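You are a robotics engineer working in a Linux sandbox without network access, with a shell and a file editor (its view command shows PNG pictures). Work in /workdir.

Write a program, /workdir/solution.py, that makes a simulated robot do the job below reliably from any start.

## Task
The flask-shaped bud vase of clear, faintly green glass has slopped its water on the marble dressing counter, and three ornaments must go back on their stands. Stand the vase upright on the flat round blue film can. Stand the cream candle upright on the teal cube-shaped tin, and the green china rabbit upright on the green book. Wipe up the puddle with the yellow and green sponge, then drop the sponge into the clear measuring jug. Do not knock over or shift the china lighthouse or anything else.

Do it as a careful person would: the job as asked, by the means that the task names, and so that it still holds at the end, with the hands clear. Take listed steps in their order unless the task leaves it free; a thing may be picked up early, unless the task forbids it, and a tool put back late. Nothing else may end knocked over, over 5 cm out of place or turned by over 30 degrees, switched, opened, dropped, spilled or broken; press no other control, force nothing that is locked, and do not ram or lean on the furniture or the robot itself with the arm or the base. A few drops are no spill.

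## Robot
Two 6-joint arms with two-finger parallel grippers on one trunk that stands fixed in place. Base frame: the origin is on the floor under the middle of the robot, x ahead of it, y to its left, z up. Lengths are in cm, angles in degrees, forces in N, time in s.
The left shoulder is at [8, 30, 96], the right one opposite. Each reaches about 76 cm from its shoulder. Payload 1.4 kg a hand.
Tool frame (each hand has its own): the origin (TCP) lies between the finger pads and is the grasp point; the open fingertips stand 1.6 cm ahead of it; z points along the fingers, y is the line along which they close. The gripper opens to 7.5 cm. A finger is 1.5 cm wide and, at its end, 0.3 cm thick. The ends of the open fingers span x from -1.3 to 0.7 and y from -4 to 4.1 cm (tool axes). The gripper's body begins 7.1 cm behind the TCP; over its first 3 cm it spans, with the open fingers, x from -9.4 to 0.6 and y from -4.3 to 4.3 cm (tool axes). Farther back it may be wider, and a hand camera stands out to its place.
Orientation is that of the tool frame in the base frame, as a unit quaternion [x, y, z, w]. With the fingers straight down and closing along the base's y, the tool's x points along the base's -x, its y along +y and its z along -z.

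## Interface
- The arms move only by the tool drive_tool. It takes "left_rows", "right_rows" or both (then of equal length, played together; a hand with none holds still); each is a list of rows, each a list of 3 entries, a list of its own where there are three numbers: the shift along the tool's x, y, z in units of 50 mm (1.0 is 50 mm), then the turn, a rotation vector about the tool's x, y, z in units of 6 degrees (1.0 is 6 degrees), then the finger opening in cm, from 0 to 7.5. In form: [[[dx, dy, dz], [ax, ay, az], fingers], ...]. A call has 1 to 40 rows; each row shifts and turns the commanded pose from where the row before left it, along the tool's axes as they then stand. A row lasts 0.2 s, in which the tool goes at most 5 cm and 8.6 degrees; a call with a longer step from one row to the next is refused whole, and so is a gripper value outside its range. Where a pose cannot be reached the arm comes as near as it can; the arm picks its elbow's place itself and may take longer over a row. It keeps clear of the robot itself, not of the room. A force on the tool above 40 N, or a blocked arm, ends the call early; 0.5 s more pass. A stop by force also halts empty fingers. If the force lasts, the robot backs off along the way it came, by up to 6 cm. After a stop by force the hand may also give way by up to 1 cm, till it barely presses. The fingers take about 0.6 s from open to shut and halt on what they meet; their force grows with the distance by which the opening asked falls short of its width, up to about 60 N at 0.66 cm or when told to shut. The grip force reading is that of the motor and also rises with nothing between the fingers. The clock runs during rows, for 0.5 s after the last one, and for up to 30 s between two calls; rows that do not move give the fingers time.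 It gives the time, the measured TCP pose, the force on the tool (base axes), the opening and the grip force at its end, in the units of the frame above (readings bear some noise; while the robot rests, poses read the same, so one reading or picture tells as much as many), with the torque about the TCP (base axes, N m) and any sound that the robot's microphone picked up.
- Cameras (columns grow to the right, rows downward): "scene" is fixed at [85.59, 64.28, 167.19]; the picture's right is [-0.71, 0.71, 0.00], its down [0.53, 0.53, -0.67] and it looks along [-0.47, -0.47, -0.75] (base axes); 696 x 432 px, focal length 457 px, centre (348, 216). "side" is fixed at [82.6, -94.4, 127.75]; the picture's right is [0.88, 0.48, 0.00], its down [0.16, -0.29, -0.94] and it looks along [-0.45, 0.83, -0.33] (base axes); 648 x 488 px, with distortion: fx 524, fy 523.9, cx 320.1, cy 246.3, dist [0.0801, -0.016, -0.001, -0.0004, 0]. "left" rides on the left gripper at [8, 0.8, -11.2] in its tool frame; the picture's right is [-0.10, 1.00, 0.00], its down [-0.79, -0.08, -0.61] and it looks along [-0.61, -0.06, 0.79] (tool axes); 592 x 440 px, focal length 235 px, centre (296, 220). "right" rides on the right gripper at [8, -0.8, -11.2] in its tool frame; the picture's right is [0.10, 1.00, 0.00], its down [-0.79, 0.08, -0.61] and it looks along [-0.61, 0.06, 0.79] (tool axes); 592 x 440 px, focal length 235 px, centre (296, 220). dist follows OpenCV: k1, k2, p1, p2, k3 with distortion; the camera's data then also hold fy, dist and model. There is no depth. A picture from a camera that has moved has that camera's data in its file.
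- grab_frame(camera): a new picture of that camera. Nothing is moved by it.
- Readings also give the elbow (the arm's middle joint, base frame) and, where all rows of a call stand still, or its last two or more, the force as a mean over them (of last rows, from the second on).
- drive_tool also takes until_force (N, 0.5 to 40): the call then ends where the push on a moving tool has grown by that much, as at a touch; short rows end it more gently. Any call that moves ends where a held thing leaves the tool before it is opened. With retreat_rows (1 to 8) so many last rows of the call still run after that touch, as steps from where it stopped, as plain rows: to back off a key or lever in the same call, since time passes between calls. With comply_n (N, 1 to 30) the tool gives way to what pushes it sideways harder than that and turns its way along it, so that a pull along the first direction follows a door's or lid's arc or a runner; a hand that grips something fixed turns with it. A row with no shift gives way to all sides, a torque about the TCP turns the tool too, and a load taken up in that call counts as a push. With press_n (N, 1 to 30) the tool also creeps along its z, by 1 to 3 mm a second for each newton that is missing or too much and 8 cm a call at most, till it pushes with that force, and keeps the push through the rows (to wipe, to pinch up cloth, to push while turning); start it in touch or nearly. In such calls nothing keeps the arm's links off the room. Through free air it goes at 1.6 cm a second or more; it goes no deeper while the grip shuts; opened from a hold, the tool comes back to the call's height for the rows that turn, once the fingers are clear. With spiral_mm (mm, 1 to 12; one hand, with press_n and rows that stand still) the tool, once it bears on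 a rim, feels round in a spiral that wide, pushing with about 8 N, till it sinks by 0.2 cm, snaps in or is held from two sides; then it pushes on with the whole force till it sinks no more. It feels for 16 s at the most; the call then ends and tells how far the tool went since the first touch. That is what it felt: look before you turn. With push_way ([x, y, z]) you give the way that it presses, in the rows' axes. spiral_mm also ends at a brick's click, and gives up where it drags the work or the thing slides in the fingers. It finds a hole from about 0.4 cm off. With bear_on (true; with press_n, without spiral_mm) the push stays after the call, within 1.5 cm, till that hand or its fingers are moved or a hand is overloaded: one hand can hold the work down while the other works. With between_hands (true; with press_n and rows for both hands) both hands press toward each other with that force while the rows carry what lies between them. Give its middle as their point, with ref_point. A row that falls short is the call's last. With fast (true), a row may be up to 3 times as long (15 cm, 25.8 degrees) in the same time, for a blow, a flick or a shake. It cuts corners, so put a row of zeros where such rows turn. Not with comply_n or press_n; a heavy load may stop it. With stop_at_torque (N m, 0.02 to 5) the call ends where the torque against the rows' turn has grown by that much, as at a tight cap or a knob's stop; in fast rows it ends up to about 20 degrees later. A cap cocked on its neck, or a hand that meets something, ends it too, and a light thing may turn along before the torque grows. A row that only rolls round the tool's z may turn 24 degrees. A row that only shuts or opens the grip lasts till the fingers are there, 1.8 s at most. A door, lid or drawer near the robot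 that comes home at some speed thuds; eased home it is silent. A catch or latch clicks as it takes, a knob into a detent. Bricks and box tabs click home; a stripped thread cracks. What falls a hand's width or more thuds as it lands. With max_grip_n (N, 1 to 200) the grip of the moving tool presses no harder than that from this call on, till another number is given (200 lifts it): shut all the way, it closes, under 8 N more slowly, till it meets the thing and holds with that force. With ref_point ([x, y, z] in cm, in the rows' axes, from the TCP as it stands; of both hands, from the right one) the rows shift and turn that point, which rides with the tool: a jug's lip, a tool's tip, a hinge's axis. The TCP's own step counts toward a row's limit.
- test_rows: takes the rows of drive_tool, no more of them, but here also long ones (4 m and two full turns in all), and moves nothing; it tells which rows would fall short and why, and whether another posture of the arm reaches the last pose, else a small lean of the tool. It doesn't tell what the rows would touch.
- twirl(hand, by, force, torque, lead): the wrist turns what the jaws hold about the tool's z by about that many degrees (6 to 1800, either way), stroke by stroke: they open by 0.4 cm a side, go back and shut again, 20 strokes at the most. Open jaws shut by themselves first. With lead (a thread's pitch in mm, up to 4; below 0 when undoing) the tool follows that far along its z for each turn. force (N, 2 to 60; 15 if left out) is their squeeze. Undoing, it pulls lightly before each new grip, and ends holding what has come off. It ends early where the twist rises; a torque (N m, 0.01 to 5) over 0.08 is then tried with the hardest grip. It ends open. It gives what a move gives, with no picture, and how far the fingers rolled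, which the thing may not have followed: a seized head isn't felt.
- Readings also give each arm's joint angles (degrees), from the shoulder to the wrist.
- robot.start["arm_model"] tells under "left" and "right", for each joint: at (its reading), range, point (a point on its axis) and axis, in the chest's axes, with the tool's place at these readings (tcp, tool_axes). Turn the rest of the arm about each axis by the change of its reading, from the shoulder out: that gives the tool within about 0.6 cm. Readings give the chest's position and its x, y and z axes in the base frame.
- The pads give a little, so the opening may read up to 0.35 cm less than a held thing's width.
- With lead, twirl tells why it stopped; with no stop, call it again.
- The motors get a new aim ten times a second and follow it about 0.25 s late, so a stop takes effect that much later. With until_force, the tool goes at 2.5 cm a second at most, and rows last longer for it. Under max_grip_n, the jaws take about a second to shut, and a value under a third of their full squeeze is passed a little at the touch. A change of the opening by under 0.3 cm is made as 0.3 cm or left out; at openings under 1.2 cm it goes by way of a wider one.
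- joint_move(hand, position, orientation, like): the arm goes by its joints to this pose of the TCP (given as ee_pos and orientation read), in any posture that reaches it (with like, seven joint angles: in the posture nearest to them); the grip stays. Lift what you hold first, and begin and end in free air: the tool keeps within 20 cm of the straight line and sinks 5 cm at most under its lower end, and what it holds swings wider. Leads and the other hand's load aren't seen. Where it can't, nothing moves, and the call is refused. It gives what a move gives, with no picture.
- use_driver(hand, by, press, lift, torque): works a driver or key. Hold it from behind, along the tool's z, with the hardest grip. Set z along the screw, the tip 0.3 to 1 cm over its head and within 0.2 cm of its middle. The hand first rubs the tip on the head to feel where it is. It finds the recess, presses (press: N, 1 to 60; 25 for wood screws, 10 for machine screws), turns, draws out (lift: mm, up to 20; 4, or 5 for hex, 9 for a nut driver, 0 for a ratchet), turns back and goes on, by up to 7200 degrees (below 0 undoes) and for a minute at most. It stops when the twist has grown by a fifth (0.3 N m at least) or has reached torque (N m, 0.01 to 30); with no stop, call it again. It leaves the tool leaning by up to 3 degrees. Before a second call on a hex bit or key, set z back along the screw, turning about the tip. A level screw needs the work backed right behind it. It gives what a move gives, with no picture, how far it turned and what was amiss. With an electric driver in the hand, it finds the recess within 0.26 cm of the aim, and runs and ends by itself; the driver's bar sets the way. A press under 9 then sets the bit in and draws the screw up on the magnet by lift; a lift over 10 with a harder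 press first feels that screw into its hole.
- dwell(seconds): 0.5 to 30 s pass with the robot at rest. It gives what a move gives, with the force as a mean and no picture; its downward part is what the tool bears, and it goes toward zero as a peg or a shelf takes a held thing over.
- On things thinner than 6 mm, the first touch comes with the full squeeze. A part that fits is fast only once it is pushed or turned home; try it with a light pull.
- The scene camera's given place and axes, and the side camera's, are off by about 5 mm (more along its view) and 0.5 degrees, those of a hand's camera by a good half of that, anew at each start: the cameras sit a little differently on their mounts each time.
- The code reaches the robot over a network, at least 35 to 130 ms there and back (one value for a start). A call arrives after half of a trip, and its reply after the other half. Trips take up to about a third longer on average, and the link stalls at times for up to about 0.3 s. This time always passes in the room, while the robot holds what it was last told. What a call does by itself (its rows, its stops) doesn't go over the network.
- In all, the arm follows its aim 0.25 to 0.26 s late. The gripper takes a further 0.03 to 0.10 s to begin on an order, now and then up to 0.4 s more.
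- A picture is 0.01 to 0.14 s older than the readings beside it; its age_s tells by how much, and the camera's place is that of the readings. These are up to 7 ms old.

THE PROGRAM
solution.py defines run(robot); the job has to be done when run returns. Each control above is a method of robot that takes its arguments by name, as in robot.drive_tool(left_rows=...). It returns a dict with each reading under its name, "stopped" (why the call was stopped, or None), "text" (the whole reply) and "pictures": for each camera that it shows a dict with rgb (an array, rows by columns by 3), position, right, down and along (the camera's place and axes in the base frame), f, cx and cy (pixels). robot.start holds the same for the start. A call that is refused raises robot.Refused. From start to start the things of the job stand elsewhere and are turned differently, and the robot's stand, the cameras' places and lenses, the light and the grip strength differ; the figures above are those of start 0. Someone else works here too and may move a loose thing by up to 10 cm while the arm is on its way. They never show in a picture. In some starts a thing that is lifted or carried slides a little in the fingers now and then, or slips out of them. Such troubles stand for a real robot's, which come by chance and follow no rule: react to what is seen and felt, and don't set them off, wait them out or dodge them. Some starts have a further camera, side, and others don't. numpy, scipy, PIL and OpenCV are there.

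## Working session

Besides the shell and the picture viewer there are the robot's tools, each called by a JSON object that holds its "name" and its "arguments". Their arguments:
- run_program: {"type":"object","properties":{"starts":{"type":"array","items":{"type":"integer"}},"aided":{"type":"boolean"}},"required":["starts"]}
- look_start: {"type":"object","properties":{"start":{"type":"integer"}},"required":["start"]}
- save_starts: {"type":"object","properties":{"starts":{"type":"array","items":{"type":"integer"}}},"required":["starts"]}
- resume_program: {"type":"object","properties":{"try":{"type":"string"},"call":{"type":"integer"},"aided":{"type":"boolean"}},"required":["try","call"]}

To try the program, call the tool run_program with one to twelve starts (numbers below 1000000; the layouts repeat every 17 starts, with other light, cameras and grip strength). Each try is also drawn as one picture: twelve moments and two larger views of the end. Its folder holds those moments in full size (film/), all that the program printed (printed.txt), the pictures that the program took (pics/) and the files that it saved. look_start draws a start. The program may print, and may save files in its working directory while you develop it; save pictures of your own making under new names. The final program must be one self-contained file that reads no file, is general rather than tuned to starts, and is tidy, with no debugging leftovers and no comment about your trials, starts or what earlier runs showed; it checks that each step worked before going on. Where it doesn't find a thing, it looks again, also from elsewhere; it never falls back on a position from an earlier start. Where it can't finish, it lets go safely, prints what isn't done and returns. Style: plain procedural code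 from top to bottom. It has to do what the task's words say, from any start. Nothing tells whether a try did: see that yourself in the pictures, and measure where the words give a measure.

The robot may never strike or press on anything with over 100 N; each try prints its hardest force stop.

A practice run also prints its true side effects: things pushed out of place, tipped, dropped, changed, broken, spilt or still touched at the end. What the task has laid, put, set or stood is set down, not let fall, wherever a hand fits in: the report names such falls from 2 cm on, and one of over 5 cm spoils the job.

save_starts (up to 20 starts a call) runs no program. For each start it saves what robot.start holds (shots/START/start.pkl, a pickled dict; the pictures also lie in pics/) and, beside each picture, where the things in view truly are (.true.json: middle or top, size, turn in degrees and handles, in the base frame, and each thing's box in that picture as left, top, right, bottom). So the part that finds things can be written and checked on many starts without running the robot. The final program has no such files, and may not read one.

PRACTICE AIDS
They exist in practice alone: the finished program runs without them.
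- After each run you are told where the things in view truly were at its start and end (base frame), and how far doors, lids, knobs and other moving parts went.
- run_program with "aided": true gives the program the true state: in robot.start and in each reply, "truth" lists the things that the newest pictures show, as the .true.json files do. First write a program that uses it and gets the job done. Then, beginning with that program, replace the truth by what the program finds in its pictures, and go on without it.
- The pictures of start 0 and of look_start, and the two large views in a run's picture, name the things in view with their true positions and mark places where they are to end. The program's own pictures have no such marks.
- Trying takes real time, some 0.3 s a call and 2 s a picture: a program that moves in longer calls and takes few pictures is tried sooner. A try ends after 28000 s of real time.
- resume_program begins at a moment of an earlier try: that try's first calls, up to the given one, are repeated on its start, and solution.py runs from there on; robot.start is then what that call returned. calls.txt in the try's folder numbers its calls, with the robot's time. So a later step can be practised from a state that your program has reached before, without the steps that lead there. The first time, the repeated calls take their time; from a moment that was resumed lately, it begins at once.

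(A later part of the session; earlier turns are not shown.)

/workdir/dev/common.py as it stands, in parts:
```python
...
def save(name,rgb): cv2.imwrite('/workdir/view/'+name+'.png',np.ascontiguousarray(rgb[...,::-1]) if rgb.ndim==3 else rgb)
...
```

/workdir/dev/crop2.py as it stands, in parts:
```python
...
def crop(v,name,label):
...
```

{"name": "run_program", "arguments": {"starts": [91,92,93,94,95,96,97,98,99,100,101,102]}}

```text
start 91: the program ran to its end; ended at 265 s after 212 calls; force stops 0; side effects: none; picture: runs/024_start91/film.png
truly, at the start (base frame, cm): green glass bud vase middle [46.8, -3.2, 87.5], turned 150.0 degrees; film can middle [60.0, 17.0, 82.0], turned 0.0 degrees; pillar candle middle [41.6, -14.2, 86.0], turned 8.0 degrees; tea tin middle [60.8, -20.3, 85.0], turned 82.0 degrees; china rabbit middle [49.9, -21.6, 86.0], turned -101.0 degrees; book middle [51.0, -50.7, 82.3], turned -73.0 degrees; sponge middle [46.2, 31.1, 82.7]; measuring jug middle [48.4, 48.5, 88.3], turned 75.0 degrees; china lighthouse middle [57.7, -7.2, 87.3], turned -90.0 degrees; photo scanner scan key middle [70.0, -21.0, 86.4], slid to -0.0 (shut 0.0, open 0.4); mounted photo middle [70.5, -36.0, 81.1], turned -93.0 degrees; penlight battery middle [72.0, 29.8, 82.1], turned 0.0 degrees; penlight battery middle [72.0, 33.8, 82.1], turned 0.0 degrees; battery tray middle [72.0, 36.0, 81.6], turned -90.0 degrees; penlight battery middle [72.0, 37.8, 82.1], turned 0.0 degrees; penlight battery middle [72.0, 41.8, 82.1], turned 0.0 degrees
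truly, at the end (base frame, cm): green glass bud vase middle [60.9, 16.6, 89.4], turned 150.0 degrees; film can middle [60.0, 17.0, 82.0], turned 0.0 degrees; pillar candle middle [61.3, -20.3, 94.0], turned 18.0 degrees; tea tin middle [60.8, -20.3, 85.0], turned 83.0 degrees; china rabbit middle [50.6, -51.1, 88.5], turned -101.0 degrees; book middle [51.0, -50.7, 82.3], turned -73.0 degrees; sponge middle [48.5, 47.1, 86.0]; measuring jug middle [48.4, 48.5, 88.3], turned 75.0 degrees; china lighthouse middle [57.7, -7.2, 87.3], turned -90.0 degrees
truly, parts that move: photo scanner scan key slides from 0 (shut) to 4 (open) mm: -0 at the start, -0 to -0 on the way, -0 at the end; keepsakes top drawer slides from 0 (shut) to 360 (open) mm: 0 at the start, 0 to 0 on the way, 0 at the end; photo scanner lamp carriage slides from 0 (shut) to 230 (open) mm: 0 at the start, 0 to 0 on the way, 0 at the end; photo scanner lid turns from 0 (shut) to 100 (open) degrees: -0 at the start, -0 to -0 on the way, -0 at the end; hair dryer switch turns from 0 (shut) to 100 (open) degrees: 0 at the start, 0 to 0 on the way, 0 at the end; moisture meter power key slides from 0 (shut) to 4 (open) mm: -0 at the start, -0 to -0 on the way, -0 at the end; packing top drawer slides from 0 (shut) to 360 (open) mm: 0 at the start, 0 to 0 on the way, 0 at the end
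All done.

start 92: the program ran to its end; ended at 282 s after 221 calls; force stops 0; side effects: none; picture: runs/024_start92/film.png
truly, at the start (base frame, cm): green glass bud vase middle [54.4, -12.8, 87.5], turned 109.0 degrees; film can middle [53.9, 9.9, 82.0], turned 178.0 degrees; pillar candle middle [40.9, -9.8, 86.0], turned -97.0 degrees; tea tin middle [52.9, -30.4, 85.0], turned 170.0 degrees; china rabbit middle [40.2, -26.8, 86.0], turned -159.0 degrees; book middle [48.4, -49.6, 82.3], turned 48.0 degrees; sponge middle [41.6, 24.3, 82.7]; measuring jug middle [42.2, 48.4, 88.3], turned 144.0 degrees; china lighthouse middle [56.2, -3.2, 87.3], turned 168.0 degrees; penlight battery middle [67.0, 29.8, 82.1], turned 0.0 degrees; penlight battery middle [67.0, 33.8, 82.1], turned 0.0 degrees; battery tray middle [67.0, 36.0, 81.6], turned -90.0 degrees; penlight battery middle [67.0, 37.8, 82.1], turned 0.0 degrees; penlight battery middle [67.0, 41.8, 82.1], turned 0.0 degrees; certificate card middle [66.0, 15.0, 81.2], turned -86.0 degrees; photo scanner scan key middle [65.0, -21.0, 86.4], slid to -0.0 (shut 0.0, open 0.4)
truly, at the end (base frame, cm): green glass bud vase middle [54.5, 10.8, 89.4], turned 119.0 degrees; film can middle [53.9, 9.9, 82.0], turned 177.0 degrees; pillar candle middle [53.4, -30.7, 94.0], turned -98.0 degrees; tea tin middle [52.9, -30.4, 85.0], turned 170.0 degrees; china rabbit middle [49.1, -50.1, 88.5], turned -160.0 degrees; book middle [48.4, -49.6, 82.3], turned 48.0 degrees; sponge middle [42.5, 47.5, 86.2]; measuring jug middle [42.2, 48.4, 88.3], turned 144.0 degrees; china lighthouse middle [56.2, -3.2, 87.3], turned 168.0 degrees
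truly, parts that move: photo scanner scan key slides from 0 (shut) to 4 (open) mm: -0 at the start, -0 to -0 on the way, -0 at the end; photo scanner lamp carriage slides from 0 (shut) to 230 (open) mm: 0 at the start, 0 to 0 on the way, 0 at the end; keepsakes top drawer slides from 0 (shut) to 360 (open) mm: 0 at the start, 0 to 0 on the way, 0 at the end; photo scanner lid turns from 0 (shut) to 100 (open) degrees: -0 at the start, -0 to -0 on the way, -0 at the end; keepsakes second drawer slides from 0 (shut) to 360 (open) mm: 0 at the start, 0 to 0 on the way, 0 at the end; hair dryer switch turns from 0 (shut) to 100 (open) degrees: 0 at the start, 0 to 0 on the way, 0 at the end; packing top drawer slides from 0 (shut) to 360 (open) mm: 0 at the start, 0 to 0 on the way, 0 at the end; moisture meter power key slides from 0 (shut) to 4 (open) mm: -0 at the start, -0 to -0 on the way, -0 at the end
All done.

start 93: the program ran to its end; ended at 273 s after 217 calls; force stops 0; side effects: none; picture: runs/024_start93/film.png
truly, at the start (base frame, cm): green glass bud vase middle [59.9, 0.8, 87.5], turned -5.0 degrees; film can middle [59.1, 15.4, 82.0], turned 86.0 degrees; pillar candle middle [44.1, -5.6, 86.0], turned 166.0 degrees; tea tin middle [59.1, -20.5, 85.0], turned -2.0 degrees; china rabbit middle [47.4, -22.4, 86.0], turned -25.0 degrees; book middle [46.7, -50.8, 82.3], turned -52.0 degrees; sponge middle [45.1, 31.9, 82.7]; measuring jug middle [52.1, 46.5, 88.3], turned 174.0 degrees; china lighthouse middle [53.4, -11.3, 87.3], turned 87.0 degrees; photo scanner scan key middle [70.0, -21.0, 86.4], slid to -0.0 (shut 0.0, open 0.4); mounted photo middle [70.5, -36.0, 81.1], turned -93.0 degrees; penlight battery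 middle [72.0, 29.8, 82.1], turned 0.0 degrees; penlight battery middle [72.0, 33.8, 82.1], turned 0.0 degrees; battery tray middle [72.0, 36.0, 81.6], turned -90.0 degrees; penlight battery middle [72.0, 37.8, 82.1], turned 0.0 degrees; penlight battery middle [72.0, 41.8, 82.1], turned 0.0 degrees
truly, at the end (base frame, cm): green glass bud vase middle [59.8, 15.5, 89.4], turned -3.0 degrees; film can middle [59.1, 15.4, 82.0], turned 86.0 degrees; pillar candle middle [59.6, -20.5, 94.0], turned 166.0 degrees; tea tin middle [59.1, -20.5, 85.0], turned -2.0 degrees; china rabbit middle [46.8, -50.8, 88.5], turned -25.0 degrees; book middle [46.7, -50.8, 82.3], turned -52.0 degrees; sponge middle [52.9, 46.4, 86.2]; measuring jug middle [52.1, 46.5, 88.3], turned 174.0 degrees; china lighthouse middle [53.4, -11.3, 87.3], turned 87.0 degrees
truly, parts that move: photo scanner scan key slides from 0 (shut) to 4 (open) mm: -0 at the start, -0 to -0 on the way, -0 at the end; photo scanner lamp carriage slides from 0 (shut) to 230 (open) mm: 0 at the start, 0 to 0 on the way, 0 at the end; keepsakes top drawer slides from 0 (shut) to 360 (open) mm: 0 at the start, 0 to 0 on the way, 0 at the end; photo scanner lid turns from 0 (shut) to 100 (open) degrees: -0 at the start, -0 to -0 on the way, -0 at the end; moisture meter power key slides from 0 (shut) to 4 (open) mm: -0 at the start, -0 to -0 on the way, -0 at the end; packing top drawer slides from 0 (shut) to 360 (open) mm: 0 at the start, 0 to 0 on the way, 0 at the end
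All done.

start 94: the program ran to its end; ended at 275 s after 227 calls; force stops 0; side effects: none; picture: runs/024_start94/film.png
truly, at the start (base frame, cm): green glass bud vase middle [65.2, 4.8, 87.5], turned -107.0 degrees; film can middle [65.0, 17.0, 82.0], turned 0.0 degrees; pillar candle middle [50.1, -10.7, 86.0], turned 80.0 degrees; tea tin middle [62.8, -22.9, 85.0], turned 108.0 degrees; china rabbit middle [51.2, -24.9, 86.0], turned -67.0 degrees; book middle [55.7, -43.4, 82.3], turned -40.0 degrees; sponge middle [49.5, 25.0, 82.7]; measuring jug middle [58.7, 46.3, 88.3], turned 88.0 degrees; china lighthouse middle [59.1, -10.5, 87.3], turned 160.0 degrees; photo scanner scan key middle [75.0, -21.0, 86.4], slid to -0.0 (shut 0.0, open 0.4); mounted photo middle [75.5, -36.0, 81.1], turned -93.0 degrees; penlight battery middle [77.0, 29.8, 82.1], turned 0.0 degrees; penlight battery middle [77.0, 33.8, 82.1], turned 0.0 degrees; battery tray middle [77.0, 36.0, 81.6], turned -90.0 degrees; penlight battery middle [77.0, 37.8, 82.1], turned 0.0 degrees; penlight battery middle [77.0, 41.8, 82.1], turned 0.0 degrees
truly, at the end (base frame, cm): green glass bud vase middle [66.0, 17.0, 89.4], turned -108.0 degrees; film can middle [65.0, 17.0, 82.0], turned 0.0 degrees; pillar candle middle [63.4, -23.0, 94.0], turned 81.0 degrees; tea tin middle [62.8, -22.9, 85.0], turned 108.0 degrees; china rabbit middle [55.4, -43.4, 88.5], turned -77.0 degrees; book middle [55.7, -43.4, 82.3], turned -40.0 degrees; sponge middle [58.9, 44.9, 85.9]; measuring jug middle [58.8, 46.3, 88.3], turned 89.0 degrees; china lighthouse middle [59.1, -10.5, 87.3], turned 160.0 degrees
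truly, parts that move: photo scanner scan key slides from 0 (shut) to 4 (open) mm: -0 at the start, -0 to -0 on the way, -0 at the end; keepsakes top drawer slides from 0 (shut) to 360 (open) mm: 0 at the start, 0 to 0 on the way, 0 at the end; photo scanner lamp carriage slides from 0 (shut) to 230 (open) mm: 0 at the start, 0 to 0 on the way, 0 at the end; photo scanner lid turns from 0 (shut) to 100 (open) degrees: -0 at the start, -0 to -0 on the way, -0 at the end; moisture meter power key slides from 0 (shut) to 4 (open) mm: -0 at the start, -0 to -0 on the way, -0 at the end; packing top drawer slides from 0 (shut) to 360 (open) mm: 0 at the start, 0 to 0 on the way, 0 at the end
All done.

start 95: the program ran to its end; ended at 334 s after 276 calls; force stops 0; side effects: none; picture: runs/024_start95/film.png
truly, at the start (base frame, cm): green glass bud vase middle [65.2, -11.5, 87.5], turned 173.0 degrees; film can middle [65.0, 17.0, 82.0], turned 0.0 degrees; pillar candle middle [52.5, -4.1, 86.0], turned -54.0 degrees; tea tin middle [66.0, -23.0, 85.0], turned 0.0 degrees; china rabbit middle [56.0, -19.9, 86.0], turned 175.0 degrees; book middle [57.6, -42.4, 82.3], turned 23.0 degrees; sponge middle [50.0, 21.0, 82.7]; measuring jug middle [53.3, 38.5, 88.3], turned -110.0 degrees; china lighthouse middle [67.5, -0.2, 87.3], turned 92.0 degrees; photo scanner scan key middle [75.0, -21.0, 86.4], slid to -0.0 (shut 0.0, open 0.4); mounted photo middle [75.5, -36.0, 81.1], turned -93.0 degrees; mounted photo middle [75.0, -52.0, 81.1], turned -87.0 degrees; keepsakes top drawer middle [64.8, -2.5, 66.6], slid to 0.0 (shut 0.0, open 36.0); moisture meter middle [58.0, -70.0, 82.4], turned -82.0 degrees; penny coin middle [58.0, 64.0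, 81.5], turned -78.0 degrees
truly, at the end (base frame, cm): green glass bud vase middle [65.9, 16.9, 89.4], turned -135.0 degrees; film can middle [65.0, 17.0, 82.0], turned 0.0 degrees; pillar candle middle [66.7, -23.1, 94.0], turned -44.0 degrees; tea tin middle [66.0, -23.0, 85.0], turned 0.0 degrees; china rabbit middle [57.6, -42.2, 88.5], turned 178.0 degrees; book middle [57.6, -42.4, 82.3], turned 23.0 degrees; sponge middle [54.2, 39.9, 86.0]; measuring jug middle [53.3, 38.5, 88.3], turned -110.0 degrees; china lighthouse middle [67.5, -0.2, 87.3], turned 92.0 degrees
truly, parts that move: photo scanner scan key slides from 0 (shut) to 4 (open) mm: -0 at the start, -0 to -0 on the way, -0 at the end; keepsakes top drawer slides from 0 (shut) to 360 (open) mm: 0 at the start, 0 to 0 on the way, 0 at the end; photo scanner lamp carriage slides from 0 (shut) to 230 (open) mm: 0 at the start, 0 to 0 on the way, 0 at the end; photo scanner lid turns from 0 (shut) to 100 (open) degrees: -0 at the start, -0 to -0 on the way, -0 at the end; moisture meter power key slides from 0 (shut) to 4 (open) mm: -0 at the start, -0 to -0 on the way, -0 at the end; packing top drawer slides from 0 (shut) to 360 (open) mm: 0 at the start, 0 to 0 on the way, 0 at the end
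All done.

start 96: the program ran to its end; ended at 279 s after 211 calls; force stops 0; side effects: none; picture: runs/024_start96/film.png
truly, at the start (base frame, cm): green glass bud vase middle [62.0, 5.4, 87.5], turned 93.0 degrees; film can middle [65.0, 17.0, 82.0], turned 0.0 degrees; pillar candle middle [54.6, -2.9, 86.0], turned 168.0 degrees; tea tin middle [63.0, -23.3, 85.0], turned 158.0 degrees; china rabbit middle [48.7, -21.5, 86.0], turned 84.0 degrees; book middle [57.8, -50.1, 82.3], turned -24.0 degrees; sponge middle [50.4, 25.2, 82.7]; measuring jug middle [54.5, 50.9, 88.3], turned 90.0 degrees; china lighthouse middle [63.4, -10.6, 87.3], turned 81.0 degrees; photo scanner scan key middle [75.0, -21.0, 86.4], slid to -0.0 (shut 0.0, open 0.4); mounted photo middle [75.5, -36.0, 81.1], turned -93.0 degrees; penlight battery middle [77.0, 29.8, 82.1], turned 0.0 degrees; penlight battery middle [77.0, 33.8, 82.1], turned 0.0 degrees; battery tray middle [77.0, 36.0, 81.6], turned -90.0 degrees; penlight battery middle [77.0, 37.8, 82.1], turned 0.0 degrees; penlight battery middle [77.0, 41.8, 82.1], turned 0.0 degrees
truly, at the end (base frame, cm): green glass bud vase middle [65.5, 17.0, 89.4], turned 103.0 degrees; film can middle [65.0, 17.0, 82.0], turned 0.0 degrees; pillar candle middle [63.6, -23.3, 94.0], turned 168.0 degrees; tea tin middle [63.0, -23.3, 85.0], turned 158.0 degrees; china rabbit middle [57.8, -50.5, 88.5], turned 75.0 degrees; book middle [57.8, -50.1, 82.3], turned -24.0 degrees; sponge middle [53.1, 49.1, 86.3]; measuring jug middle [54.5, 50.9, 88.3], turned 90.0 degrees; china lighthouse middle [63.4, -10.6, 87.3], turned 81.0 degrees
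truly, parts that move: photo scanner scan key slides from 0 (shut) to 4 (open) mm: -0 at the start, -0 to -0 on the way, -0 at the end; keepsakes top drawer slides from 0 (shut) to 360 (open) mm: 0 at the start, 0 to 0 on the way, 0 at the end; photo scanner lamp carriage slides from 0 (shut) to 230 (open) mm: 0 at the start, 0 to 0 on the way, 0 at the end; photo scanner lid turns from 0 (shut) to 100 (open) degrees: -0 at the start, -0 to -0 on the way, -0 at the end; hair dryer switch turns from 0 (shut) to 100 (open) degrees: 0 at the start, 0 to 0 on the way, 0 at the end; packing top drawer slides from 0 (shut) to 360 (open) mm: 0 at the start, 0 to 0 on the way, 0 at the end; moisture meter power key slides from 0 (shut) to 4 (open) mm: -0 at the start, -0 to -0 on the way, -0 at the end
All done.

start 97: the program ran to its end; ended at 272 s after 219 calls; force stops 0; side effects: none; picture: runs/024_start97/film.png
truly, at the start (base frame, cm): green glass bud vase middle [47.2, 3.1, 87.5], turned -52.0 degrees; film can middle [60.0, 22.0, 82.0], turned 0.0 degrees; pillar candle middle [42.1, -11.9, 86.0], turned 178.0 degrees; tea tin middle [59.6, -15.7, 85.0], turned -76.0 degrees; china rabbit middle [46.2, -19.1, 86.0], turned 88.0 degrees; book middle [52.2, -42.1, 82.3], turned -88.0 degrees; sponge middle [48.2, 28.7, 82.7]; measuring jug middle [48.3, 56.1, 88.3], turned 169.0 degrees; china lighthouse middle [61.3, 1.3, 87.3], turned -165.0 degrees; mounted photo middle [70.5, -31.0, 81.1], turned -93.0 degrees; photo scanner scan key middle [70.0, -16.0, 86.4], slid to -0.0 (shut 0.0, open 0.4); penlight battery middle [72.0, 34.8, 82.1], turned 0.0 degrees; certificate card middle [71.0, 20.0, 81.2], turned -86.0 degrees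; certificate card middle [71.0, 20.0, 81.1], turned -90.0 degrees; penlight battery middle [72.0, 38.8, 82.1], turned 0.0 degrees; battery tray middle [72.0, 41.0, 81.6], turned -90.0 degrees
truly, at the end (base frame, cm): green glass bud vase middle [61.0, 22.2, 89.4], turned -53.0 degrees; film can middle [60.0, 22.0, 82.0], turned 0.0 degrees; pillar candle middle [60.3, -15.7, 94.0], turned -142.0 degrees; tea tin middle [59.6, -15.7, 85.0], turned -76.0 degrees; china rabbit middle [52.2, -42.5, 88.5], turned 88.0 degrees; book middle [52.2, -42.1, 82.3], turned -88.0 degrees; sponge middle [49.5, 55.7, 86.2]; measuring jug middle [48.3, 56.1, 88.3], turned 169.0 degrees; china lighthouse middle [61.3, 1.3, 87.3], turned -165.0 degrees
truly, parts that move: photo scanner scan key slides from 0 (shut) to 4 (open) mm: -0 at the start, -0 to -0 on the way, -0 at the end; keepsakes top drawer slides from 0 (shut) to 360 (open) mm: 0 at the start, 0 to 0 on the way, 0 at the end; photo scanner lamp carriage slides from 0 (shut) to 230 (open) mm: 0 at the start, 0 to 0 on the way, 0 at the end; photo scanner lid turns from 0 (shut) to 100 (open) degrees: -0 at the start, -0 to -0 on the way, -0 at the end; packing top drawer slides from 0 (shut) to 360 (open) mm: 0 at the start, 0 to 0 on the way, 0 at the end; hair dryer switch turns from 0 (shut) to 100 (open) degrees: 0 at the start, 0 to 0 on the way, 0 at the end
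All done.

start 98: the program ran to its end; ended at 278 s after 231 calls; force stops 0; side effects: none; picture: runs/024_start98/film.png
truly, at the start (base frame, cm): green glass bud vase middle [60.2, -1.2, 87.5], turned -42.0 degrees; film can middle [60.0, 17.0, 82.0], turned 0.0 degrees; pillar candle middle [46.3, -1.8, 86.0], turned -19.0 degrees; tea tin middle [59.7, -24.7, 85.0], turned 178.0 degrees; china rabbit middle [42.4, -24.6, 86.0], turned 150.0 degrees; book middle [48.8, -49.7, 82.3], turned 135.0 degrees; sponge middle [45.8, 29.6, 82.7]; measuring jug middle [49.7, 47.2, 88.3], turned 156.0 degrees; china lighthouse middle [62.3, -13.9, 87.3], turned -174.0 degrees; penlight battery middle [72.0, 29.8, 82.1], turned 0.0 degrees; penlight battery middle [72.0, 33.8, 82.1], turned 0.0 degrees; battery tray middle [72.0, 36.0, 81.6], turned -90.0 degrees; penlight battery middle [72.0, 37.8, 82.1], turned 0.0 degrees; penlight battery middle [72.0, 41.8, 82.1], turned 0.0 degrees; certificate card middle [71.0, 15.0, 81.2], turned -86.0 degrees; certificate card middle [71.0, 15.0, 81.1], turned -90.0 degrees
truly, at the end (base frame, cm): green glass bud vase middle [60.7, 16.9, 89.4], turned -43.0 degrees; film can middle [60.0, 17.0, 82.0], turned 0.0 degrees; pillar candle middle [60.6, -24.8, 94.0], turned -18.0 degrees; tea tin middle [59.7, -24.7, 85.0], turned 178.0 degrees; china rabbit middle [48.8, -50.2, 88.5], turned 99.0 degrees; book middle [48.8, -49.7, 82.3], turned 135.0 degrees; sponge middle [51.3, 46.6, 86.2]; measuring jug middle [49.7, 47.2, 88.3], turned 156.0 degrees; china lighthouse middle [62.3, -13.9, 87.3], turned -174.0 degrees
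truly, parts that move: photo scanner lamp carriage slides from 0 (shut) to 230 (open) mm: 0 at the start, 0 to 0 on the way, 0 at the end; keepsakes top drawer slides from 0 (shut) to 360 (open) mm: 0 at the start, 0 to 0 on the way, 0 at the end; photo scanner scan key slides from 0 (shut) to 4 (open) mm: -0 at the start, -0 to -0 on the way, -0 at the end; photo scanner lid turns from 0 (shut) to 100 (open) degrees: -0 at the start, -0 to -0 on the way, -0 at the end; moisture meter power key slides from 0 (shut) to 4 (open) mm: -0 at the start, -0 to -0 on the way, -0 at the end; packing top drawer slides from 0 (shut) to 360 (open) mm: 0 at the start, 0 to 0 on the way, 0 at the end
All done.

start 99: the program ran to its end; ended at 281 s after 214 calls; force stops 0; side effects: none; picture: runs/024_start99/film.png
truly, at the start (base frame, cm): green glass bud vase middle [56.5, -0.8, 87.5], turned -90.0 degrees; film can middle [63.8, 21.0, 82.0], turned -87.0 degrees; pillar candle middle [48.6, -10.7, 86.0], turned -157.0 degrees; tea tin middle [62.5, -23.3, 85.0], turned -49.0 degrees; china rabbit middle [49.7, -22.9, 86.0], turned -46.0 degrees; book middle [53.3, -43.1, 82.3], turned -99.0 degrees; sponge middle [47.9, 22.8, 82.7]; measuring jug middle [56.5, 46.9, 88.3], turned 155.0 degrees; china lighthouse middle [65.7, -7.1, 87.3], turned 168.0 degrees; photo scanner scan key middle [75.0, -21.0, 86.4], slid to -0.0 (shut 0.0, open 0.4); mounted photo middle [75.5, -36.0, 81.1], turned -93.0 degrees; penlight battery middle [77.0, 29.8, 82.1], turned 0.0 degrees; penlight battery middle [77.0, 33.8, 82.1], turned 0.0 degrees; battery tray middle [77.0, 36.0, 81.6], turned -90.0 degrees; penlight battery middle [77.0, 37.8, 82.1],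 turned 0.0 degrees; penny coin middle [58.0, 64.0, 81.5], turned -78.0 degrees
truly, at the end (base frame, cm): green glass bud vase middle [64.5, 21.3, 89.4], turned -90.0 degrees; film can middle [63.8, 21.0, 82.0], turned -87.0 degrees; pillar candle middle [63.1, -23.3, 94.0], turned -157.0 degrees; tea tin middle [62.5, -23.3, 85.0], turned -49.0 degrees; china rabbit middle [53.1, -43.5, 88.5], turned -66.0 degrees; book middle [53.3, -43.1, 82.3], turned -99.0 degrees; sponge middle [58.2, 46.3, 85.9]; measuring jug middle [56.5, 46.9, 88.3], turned 155.0 degrees; china lighthouse middle [65.7, -7.1, 87.3], turned 168.0 degrees
truly, parts that move: photo scanner scan key slides from 0 (shut) to 4 (open) mm: -0 at the start, -0 to -0 on the way, -0 at the end; keepsakes top drawer slides from 0 (shut) to 360 (open) mm: 0 at the start, 0 to 0 on the way, 0 at the end; photo scanner lamp carriage slides from 0 (shut) to 230 (open) mm: 0 at the start, 0 to 0 on the way, 0 at the end; photo scanner lid turns from 0 (shut) to 100 (open) degrees: -0 at the start, -0 to -0 on the way, -0 at the end; hair dryer switch turns from 0 (shut) to 100 (open) degrees: 0 at the start, 0 to 0 on the way, 0 at the end; moisture meter power key slides from 0 (shut) to 4 (open) mm: -0 at the start, -0 to -0 on the way, -0 at the end; packing top drawer slides from 0 (shut) to 360 (open) mm: 0 at the start, 0 to 0 on the way, 0 at the end
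All done.

start 100: the program ran to its end; ended at 292 s after 209 calls; force stops 0; side effects: none; picture: runs/024_start100/film.png
truly, at the start (base frame, cm): green glass bud vase middle [44.3, -3.3, 87.5], turned -96.0 degrees; film can middle [54.0, 15.1, 82.0], turned -91.0 degrees; pillar candle middle [43.2, -13.6, 86.0], turned -158.0 degrees; tea tin middle [52.6, -25.3, 85.0], turned -2.0 degrees; china rabbit middle [37.0, -24.5, 86.0], turned 154.0 degrees; book middle [42.4, -52.0, 82.3], turned -49.0 degrees; sponge middle [39.3, 25.7, 82.7]; measuring jug middle [48.0, 47.2, 88.3], turned 159.0 degrees; china lighthouse middle [54.4, -10.2, 87.3], turned 125.0 degrees; photo scanner scan key middle [65.0, -21.0, 86.4], slid to -0.0 (shut 0.0, open 0.4); mounted photo middle [65.5, -36.0, 81.1], turned -93.0 degrees; penlight battery middle [67.0, 29.8, 82.1], turned 0.0 degrees; penlight battery middle [67.0, 33.8, 82.1], turned 0.0 degrees; battery tray middle [67.0, 36.0, 81.6], turned -90.0 degrees; penlight battery middle [67.0, 37.8, 82.1], turned 0.0 degrees; penlight battery middle [67.0, 41.8, 82.1], turned 0.0 degrees
truly, at the end (base frame, cm): green glass bud vase middle [54.9, 15.3, 89.4], turned -90.0 degrees; film can middle [54.0, 15.1, 82.0], turned -91.0 degrees; pillar candle middle [52.8, -25.4, 94.0], turned -158.0 degrees; tea tin middle [52.6, -25.3, 85.0], turned -2.0 degrees; china rabbit middle [42.4, -52.6, 88.5], turned 104.0 degrees; book middle [42.4, -52.0, 82.3], turned -49.0 degrees; sponge middle [48.7, 46.2, 86.2]; measuring jug middle [48.0, 47.2, 88.3], turned 159.0 degrees; china lighthouse middle [54.4, -10.2, 87.3], turned 125.0 degrees
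truly, parts that move: photo scanner scan key slides from 0 (shut) to 4 (open) mm: -0 at the start, -0 to -0 on the way, -0 at the end; keepsakes top drawer slides from 0 (shut) to 360 (open) mm: 0 at the start, 0 to 0 on the way, 0 at the end; photo scanner lamp carriage slides from 0 (shut) to 230 (open) mm: 0 at the start, 0 to 0 on the way, 0 at the end; photo scanner lid turns from 0 (shut) to 100 (open) degrees: -0 at the start, -0 to -0 on the way, -0 at the end; moisture meter power key slides from 0 (shut) to 4 (open) mm: -0 at the start, -0 to -0 on the way, -0 at the end; packing top drawer slides from 0 (shut) to 360 (open) mm: 0 at the start, 0 to 0 on the way, 0 at the end
All done.

start 101: the program ran to its end; ended at 261 s after 221 calls; force stops 0; side effects: none; picture: runs/024_start101/film.png
truly, at the start (base frame, cm): green glass bud vase middle [45.7, -3.0, 87.5], turned -149.0 degrees; film can middle [58.8, 17.6, 82.0], turned -87.0 degrees; pillar candle middle [44.5, -24.4, 86.0], turned -78.0 degrees; tea tin middle [61.8, -20.3, 85.0], turned -5.0 degrees; china rabbit middle [51.6, -13.1, 86.0], turned -15.0 degrees; book middle [53.9, -48.9, 82.3], turned -150.0 degrees; sponge middle [45.2, 29.1, 82.7]; measuring jug middle [47.4, 45.7, 88.3], turned 141.0 degrees; china lighthouse middle [59.4, -6.6, 87.3], turned 1.0 degrees; penlight battery middle [72.0, 29.8, 82.1], turned 0.0 degrees; penlight battery middle [72.0, 33.8, 82.1], turned 0.0 degrees; battery tray middle [72.0, 36.0, 81.6], turned -90.0 degrees; penlight battery middle [72.0, 37.8, 82.1], turned 0.0 degrees; penlight battery middle [72.0, 41.8, 82.1], turned 0.0 degrees; certificate card middle [71.0, 15.0, 81.2], turned -86.0 degrees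; certificate card middle [71.0, 15.0, 81.1], turned -90.0 degrees
truly, at the end (base frame, cm): green glass bud vase middle [59.3, 17.8, 89.4], turned -147.0 degrees; film can middle [58.8, 17.6, 82.0], turned -87.0 degrees; pillar candle middle [62.3, -20.3, 94.0], turned -78.0 degrees; tea tin middle [61.8, -20.3, 85.0], turned -5.0 degrees; china rabbit middle [54.7, -50.5, 88.5], turned -14.0 degrees; book middle [53.9, -48.9, 82.3], turned -150.0 degrees; sponge middle [48.7, 44.7, 85.9]; measuring jug middle [47.4, 45.7, 88.3], turned 141.0 degrees; china lighthouse middle [59.4, -6.6, 87.3], turned 1.0 degrees
truly, parts that move: keepsakes top drawer slides from 0 (shut) to 360 (open) mm: 0 at the start, 0 to 0 on the way, 0 at the end; photo scanner scan key slides from 0 (shut) to 4 (open) mm: -0 at the start, -0 to -0 on the way, -0 at the end; photo scanner lamp carriage slides from 0 (shut) to 230 (open) mm: 0 at the start, 0 to 0 on the way, 0 at the end; photo scanner lid turns from 0 (shut) to 100 (open) degrees: -0 at the start, -0 to -0 on the way, -0 at the end; hair dryer switch turns from 0 (shut) to 100 (open) degrees: 0 at the start, 0 to 0 on the way, 0 at the end; packing top drawer slides from 0 (shut) to 360 (open) mm: 0 at the start, 0 to 0 on the way, 0 at the end; moisture meter power key slides from 0 (shut) to 4 (open) mm: -0 at the start, -0 to -0 on the way, -0 at the end
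All done.

start 102: the program ran to its end; ended at 272 s after 209 calls; force stops 0; side effects: none; picture: runs/024_start102/film.png
truly, at the start (base frame, cm): green glass bud vase middle [55.5, -2.7, 87.5], turned 150.0 degrees; film can middle [55.0, 12.0, 82.0], turned 0.0 degrees; pillar candle middle [44.4, -14.3, 86.0], turned -180.0 degrees; tea tin middle [53.9, -28.8, 85.0], turned -175.0 degrees; china rabbit middle [38.6, -26.2, 86.0], turned -32.0 degrees; book middle [46.7, -47.0, 82.3], turned 122.0 degrees; sponge middle [40.9, 20.4, 82.7]; measuring jug middle [50.8, 41.3, 88.3], turned 162.0 degrees; china lighthouse middle [53.1, -18.7, 87.3], turned 111.0 degrees; photo scanner scan key middle [65.0, -26.0, 86.4], slid to -0.0 (shut 0.0, open 0.4); penny coin middle [48.0, 59.0, 81.5], turned -78.0 degrees; penlight battery middle [67.0, 28.8, 82.1], turned 0.0 degrees; penlight battery middle [67.0, 32.8, 82.1], turned 0.0 degrees; mounted photo middle [65.5, -41.0, 81.1], turned -93.0 degrees; battery tray middle [67.0, 31.0, 81.6], turned -90.0 degrees; nickel coin middle [52.6, 59.2, 81.5], turned 8.0 degrees
truly, at the end (base frame, cm): green glass bud vase middle [55.5, 11.9, 89.4], turned 150.0 degrees; film can middle [55.0, 12.0, 82.0], turned 0.0 degrees; pillar candle middle [53.9, -29.0, 94.0], turned 180.0 degrees; tea tin middle [53.9, -28.8, 85.0], turned -175.0 degrees; china rabbit middle [46.5, -47.1, 88.5], turned -73.0 degrees; book middle [46.7, -47.0, 82.3], turned 122.0 degrees; sponge middle [52.0, 41.1, 86.2]; measuring jug middle [50.8, 41.3, 88.3], turned 162.0 degrees; china lighthouse middle [53.1, -18.7, 87.3], turned 111.0 degrees; penny coin middle [48.0, 59.0, 81.5], turned -78.0 degrees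; photo scanner scan key middle [65.0, -26.0, 86.4], slid to -0.0 (shut 0.0, open 0.4)
truly, parts that move: photo scanner scan key slides from 0 (shut) to 4 (open) mm: -0 at the start, -0 to -0 on the way, -0 at the end; photo scanner lamp carriage slides from 0 (shut) to 230 (open) mm: 0 at the start, 0 to 0 on the way, 0 at the end; keepsakes top drawer slides from 0 (shut) to 360 (open) mm: 0 at the start, 0 to 0 on the way, 0 at the end; photo scanner lid turns from 0 (shut) to 100 (open) degrees: -0 at the start, -0 to -0 on the way, -0 at the end; packing top drawer slides from 0 (shut) to 360 (open) mm: 0 at the start, 0 to 0 on the way, 0 at the end; hair dryer switch turns from 0 (shut) to 100 (open) degrees: 0 at the start, 0 to 0 on the way, 0 at the end
All done.
```

```bash
cd /workdir && cmp solution.py dev/final_v2.py && echo same && wc -l solution.py && ls runs | tail -20 && grep -n -i -E "DBG|debug|trial|open\(|import " solution.py | head -30
```

```text
same
1582 solution.py
021_start89
021_start90
021_start944531
022_start611207
023_start155642
023_start260015
023_start611207
023_start63
024_start100
024_start101
024_start102
024_start91
024_start92
024_start93
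024_start94
024_start95
024_start96
024_start97
024_start98
024_start99
7:import cv2
8:import numpy as np
9:from scipy.spatial.transform import Rotation
```

```bash
cd /workdir && ls runs/024_start91 runs/024_start91/film && python3 - <<'E'
import glob
from PIL import Image, ImageDraw
starts=list(range(91,103))
for k in range(2):
    M=Image.new('RGB',(1500,962))
    for i,s in enumerate(starts[6*k:6*k+6]):
        f=sorted(glob.glob(f'runs/024_start{s}/pics/*_scene.png'))[-1]
        im=Image.open(f).convert('RGB').crop((100,40,500,425)).resize((500,481),Image.LANCZOS)
        ImageDraw.Draw(im).text((5,5),str(s),fill=(255,0,0))
        M.paste(im,(500*(i%3),481*(i//3)))
    M.save(f'view/end024_{k}.png')
E
for s in 91 92 93 94 95 96 97 98 99 100 101 102; do echo "== $s"; cat runs/024_start$s/printed.txt | cut -c1-200 | tail -8; done
```

```text
runs/024_start91:
calls.txt
film
film.png
pics
printed.txt
solution.py

runs/024_start91/film:
00_0s.png
01_24s.png
02_51s.png
03_67s.png
04_92s.png
05_106s.png
06_132s.png
07_151s.png
08_189s.png
09_229s.png
10_263s.png
11_265s.png
== 91
All done.
== 92
All done.
== 93
All done.
== 94
All done.
== 95
All done.
== 96
All done.
== 97
All done.
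== 98
All done.
== 99
All done.
== 100
All done.
== 101
All done.
== 102
All done.
```

View /workdir/view/end024_0.png

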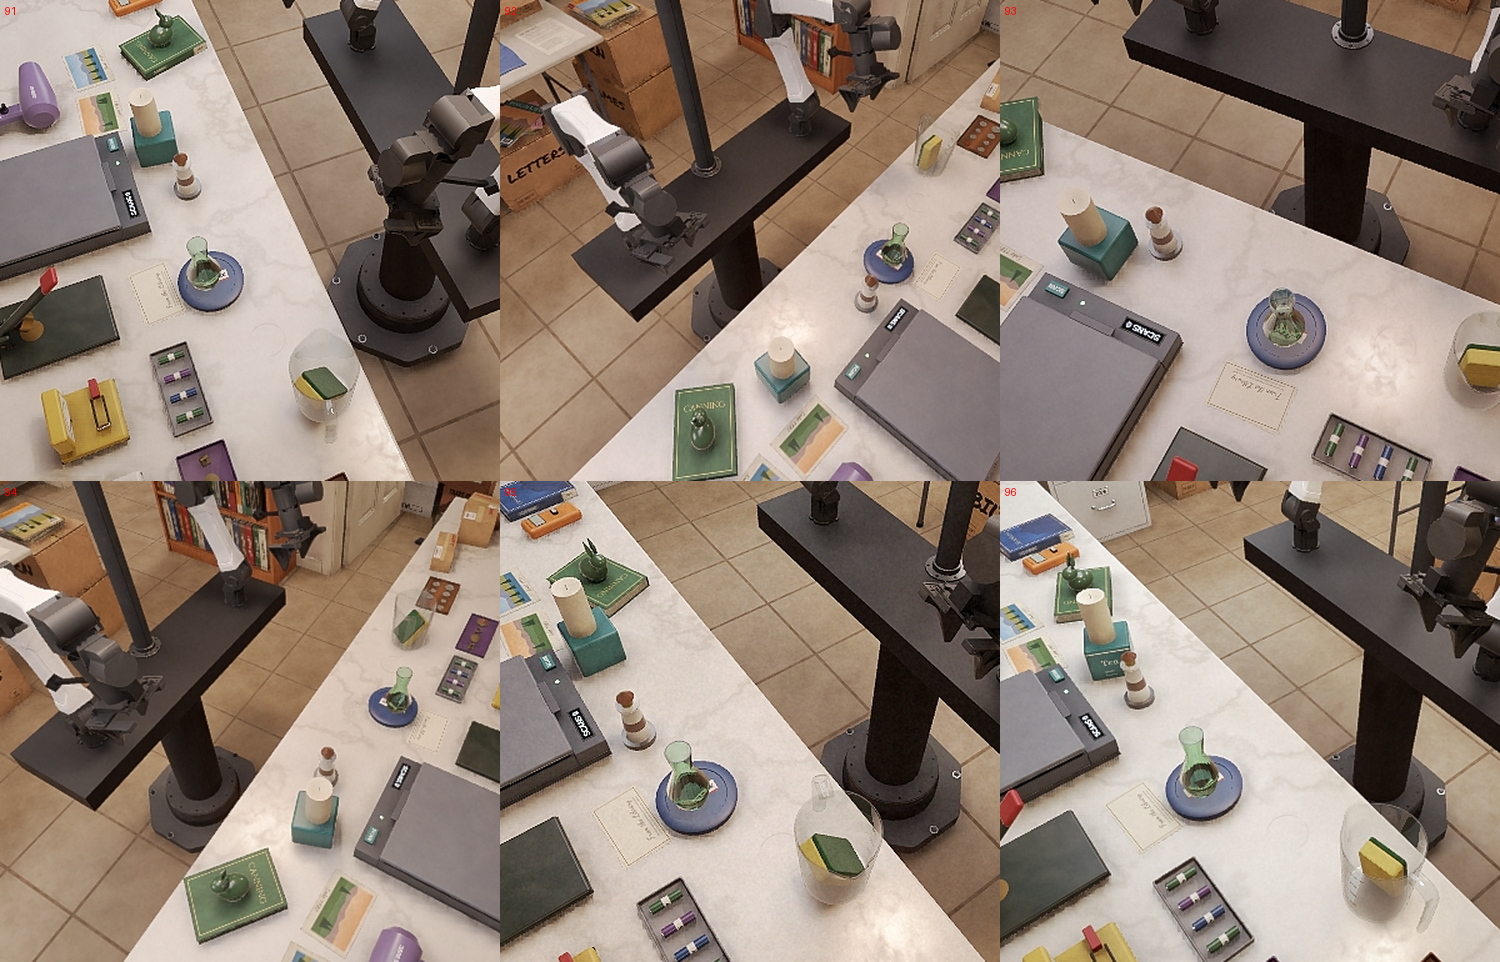

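View /workdir/view/end024_1.png

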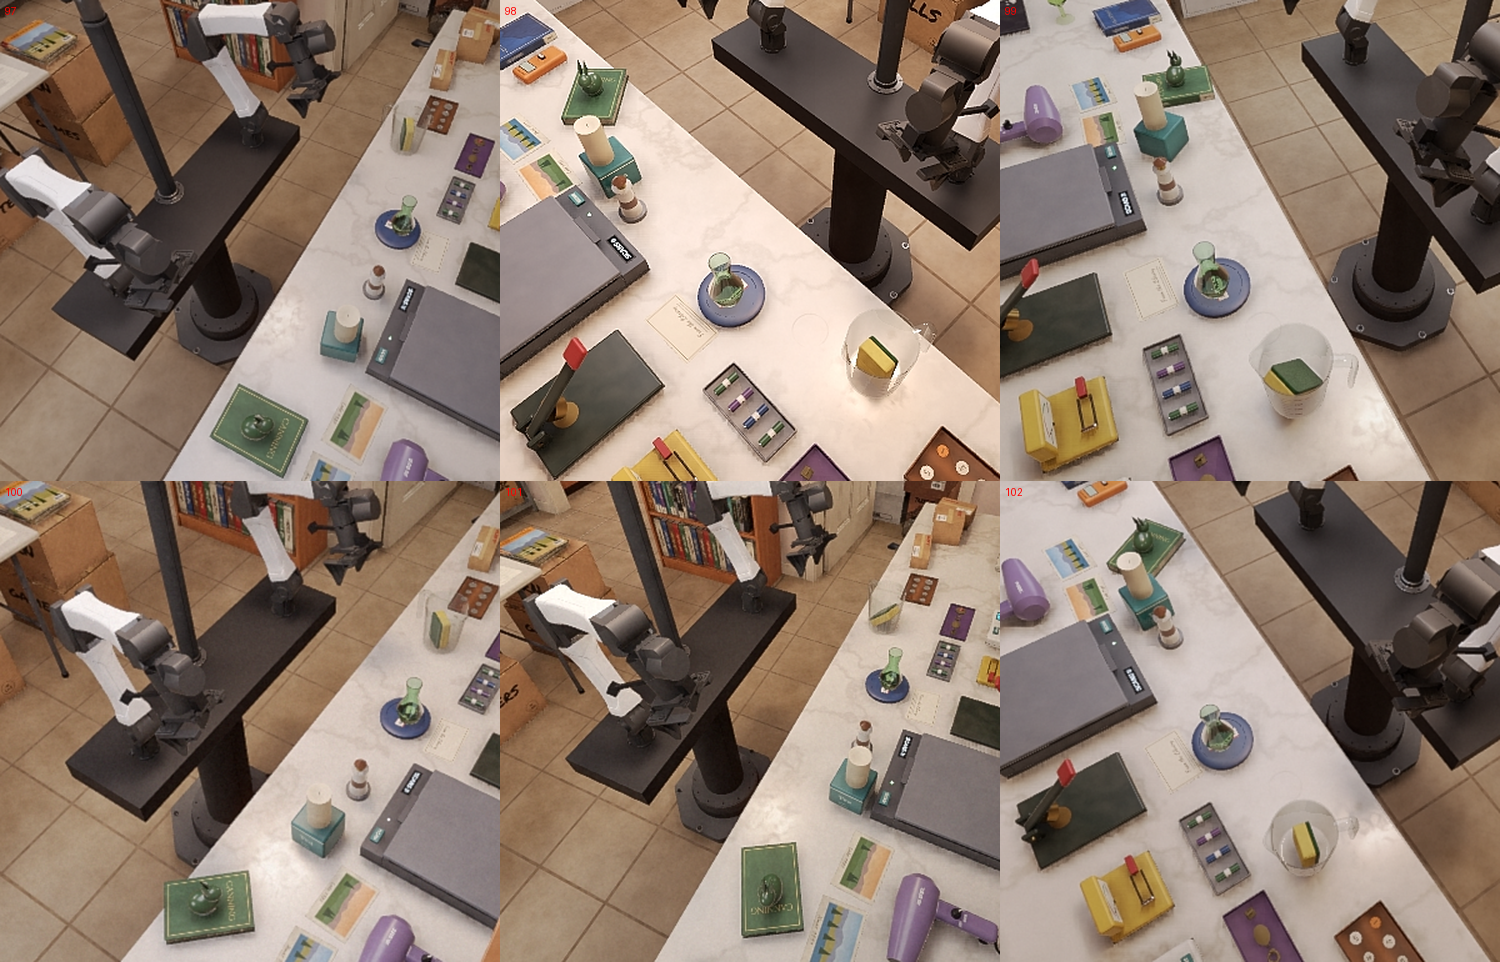

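```bash
cd /workdir && python3 - <<'E'
import glob, numpy as np
from PIL import Image, ImageDraw
# centre of ring in montage tile coordinates
C={91:(268,340),95:(272,365),96:(288,350),98:(310,328)}
M=Image.new('RGB',(1600,800))
for i,(s,(u,v)) in enumerate(C.items()):
    fs=sorted(glob.glob(f'runs/024_start{s}/pics/*_scene.png'))
    x=100+u*0.8;y=40+v*0.8
    for j,f in enumerate([fs[0],fs[-1]]):
        im=Image.open(f).convert('RGB').crop((int(x-50),int(y-50),int(x+50),int(y+50))).resize((400,400),Image.BICUBIC)
        ImageDraw.Draw(im).text((5,5),f'{s} {f.split("/")[-1]}',fill=(255,0,0))
        M.paste(im,(400*i,400*j))
M.save('view/ring024.png')
E
wc -l runs/024_start*/calls.txt; grep -n -i -E "ring|puddle" solution.py | head -40
```

```text
  209 runs/024_start100/calls.txt
  221 runs/024_start101/calls.txt
  209 runs/024_start102/calls.txt
  212 runs/024_start91/calls.txt
  221 runs/024_start92/calls.txt
  217 runs/024_start93/calls.txt
  227 runs/024_start94/calls.txt
  276 runs/024_start95/calls.txt
  211 runs/024_start96/calls.txt
  219 runs/024_start97/calls.txt
  231 runs/024_start98/calls.txt
  214 runs/024_start99/calls.txt
 2667 total
1:"""Stand three ornaments on their stands, wipe up the puddle, drop the sponge in the jug.
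58:def ring(z, radius, n=28):
65:    return [np.vstack([ring(*a), ring(*b)]) for a, b in zip(profile, profile[1:])]
69:    rings = [ring(np.sin(t), np.cos(t), 18) for t in np.radians(np.arange(-80, 81, 20))]
70:    return [np.vstack(rings) * radii + middle]
472:    """A first rough fix of a hand camera: the error that brings the known things into place."""
572:    """Bring the beliefs into line with the views, by the things that are where they should be."""
765:    """Take pictures and bring the beliefs up to date."""
782:# ---------------------------------------------------------------- the puddle
829:def find_puddle(views):
830:    """The puddle as a mask of cells, or None: unlike shadows, it is the same compact patch in all looks."""
843:def water_left(views, puddle):
844:    """What is still wet in and round the puddle, and the share of the puddle that shows."""
846:    mask = patches(wet > .5) & widened(puddle, 4)
847:    return mask, seen[puddle].mean()
1159:    memory['puddle'] = find_puddle(views)
1240:    """Bring the open fingers round the thing, looking on the way; False if it moves or is lost."""
1293:def bring_over(hand, where):
1343:    """Places on the front of the counter, and the room there from other things and the puddle."""
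1346:    if memory['puddle'] is not None:
1347:        room.append(np.linalg.norm(spots[:, None] - counter_cells()[memory['puddle']], axis=2).min(1) + 2)
1356:    bring_over(hand, lambda: spot)
1397:        if take(hand, name, grasp) and bring_over(hand, lambda: spot if relay else top_of(stand)):
1458:def wipe_dry(hand, puddle):
1460:    wet, middle = puddle, counter_cells()[puddle].mean(0)
1471:        left_over, shown = water_left(views + look_round(hand), puddle)
1516:    inside = apply(belief['jug'], np.vstack([ring(z, r, 12) for z in (2, 4, 6, 8) for r in (1, 2.5, 4)]))
1526:def locate_puddle():
1530:        puddle = find_puddle(look_round(*SIDE))
1531:        if puddle is not None:
1532:            memory['puddle'] = puddle
1536:    return memory['puddle']
1540:    """Wipe up the puddle and drop the sponge in the jug; whether each was seen to be done."""
1541:    puddle, dry, in_jug = locate_puddle(), False, False
1543:        if puddle is None or not locate('sponge', 'jug'):
1545:        cost, hand, grasp = choose_grasp('sponge', belief['sponge'], counter_cells()[puddle].mean(0),
1550:            dry = dry or wipe_dry(hand, puddle)
```

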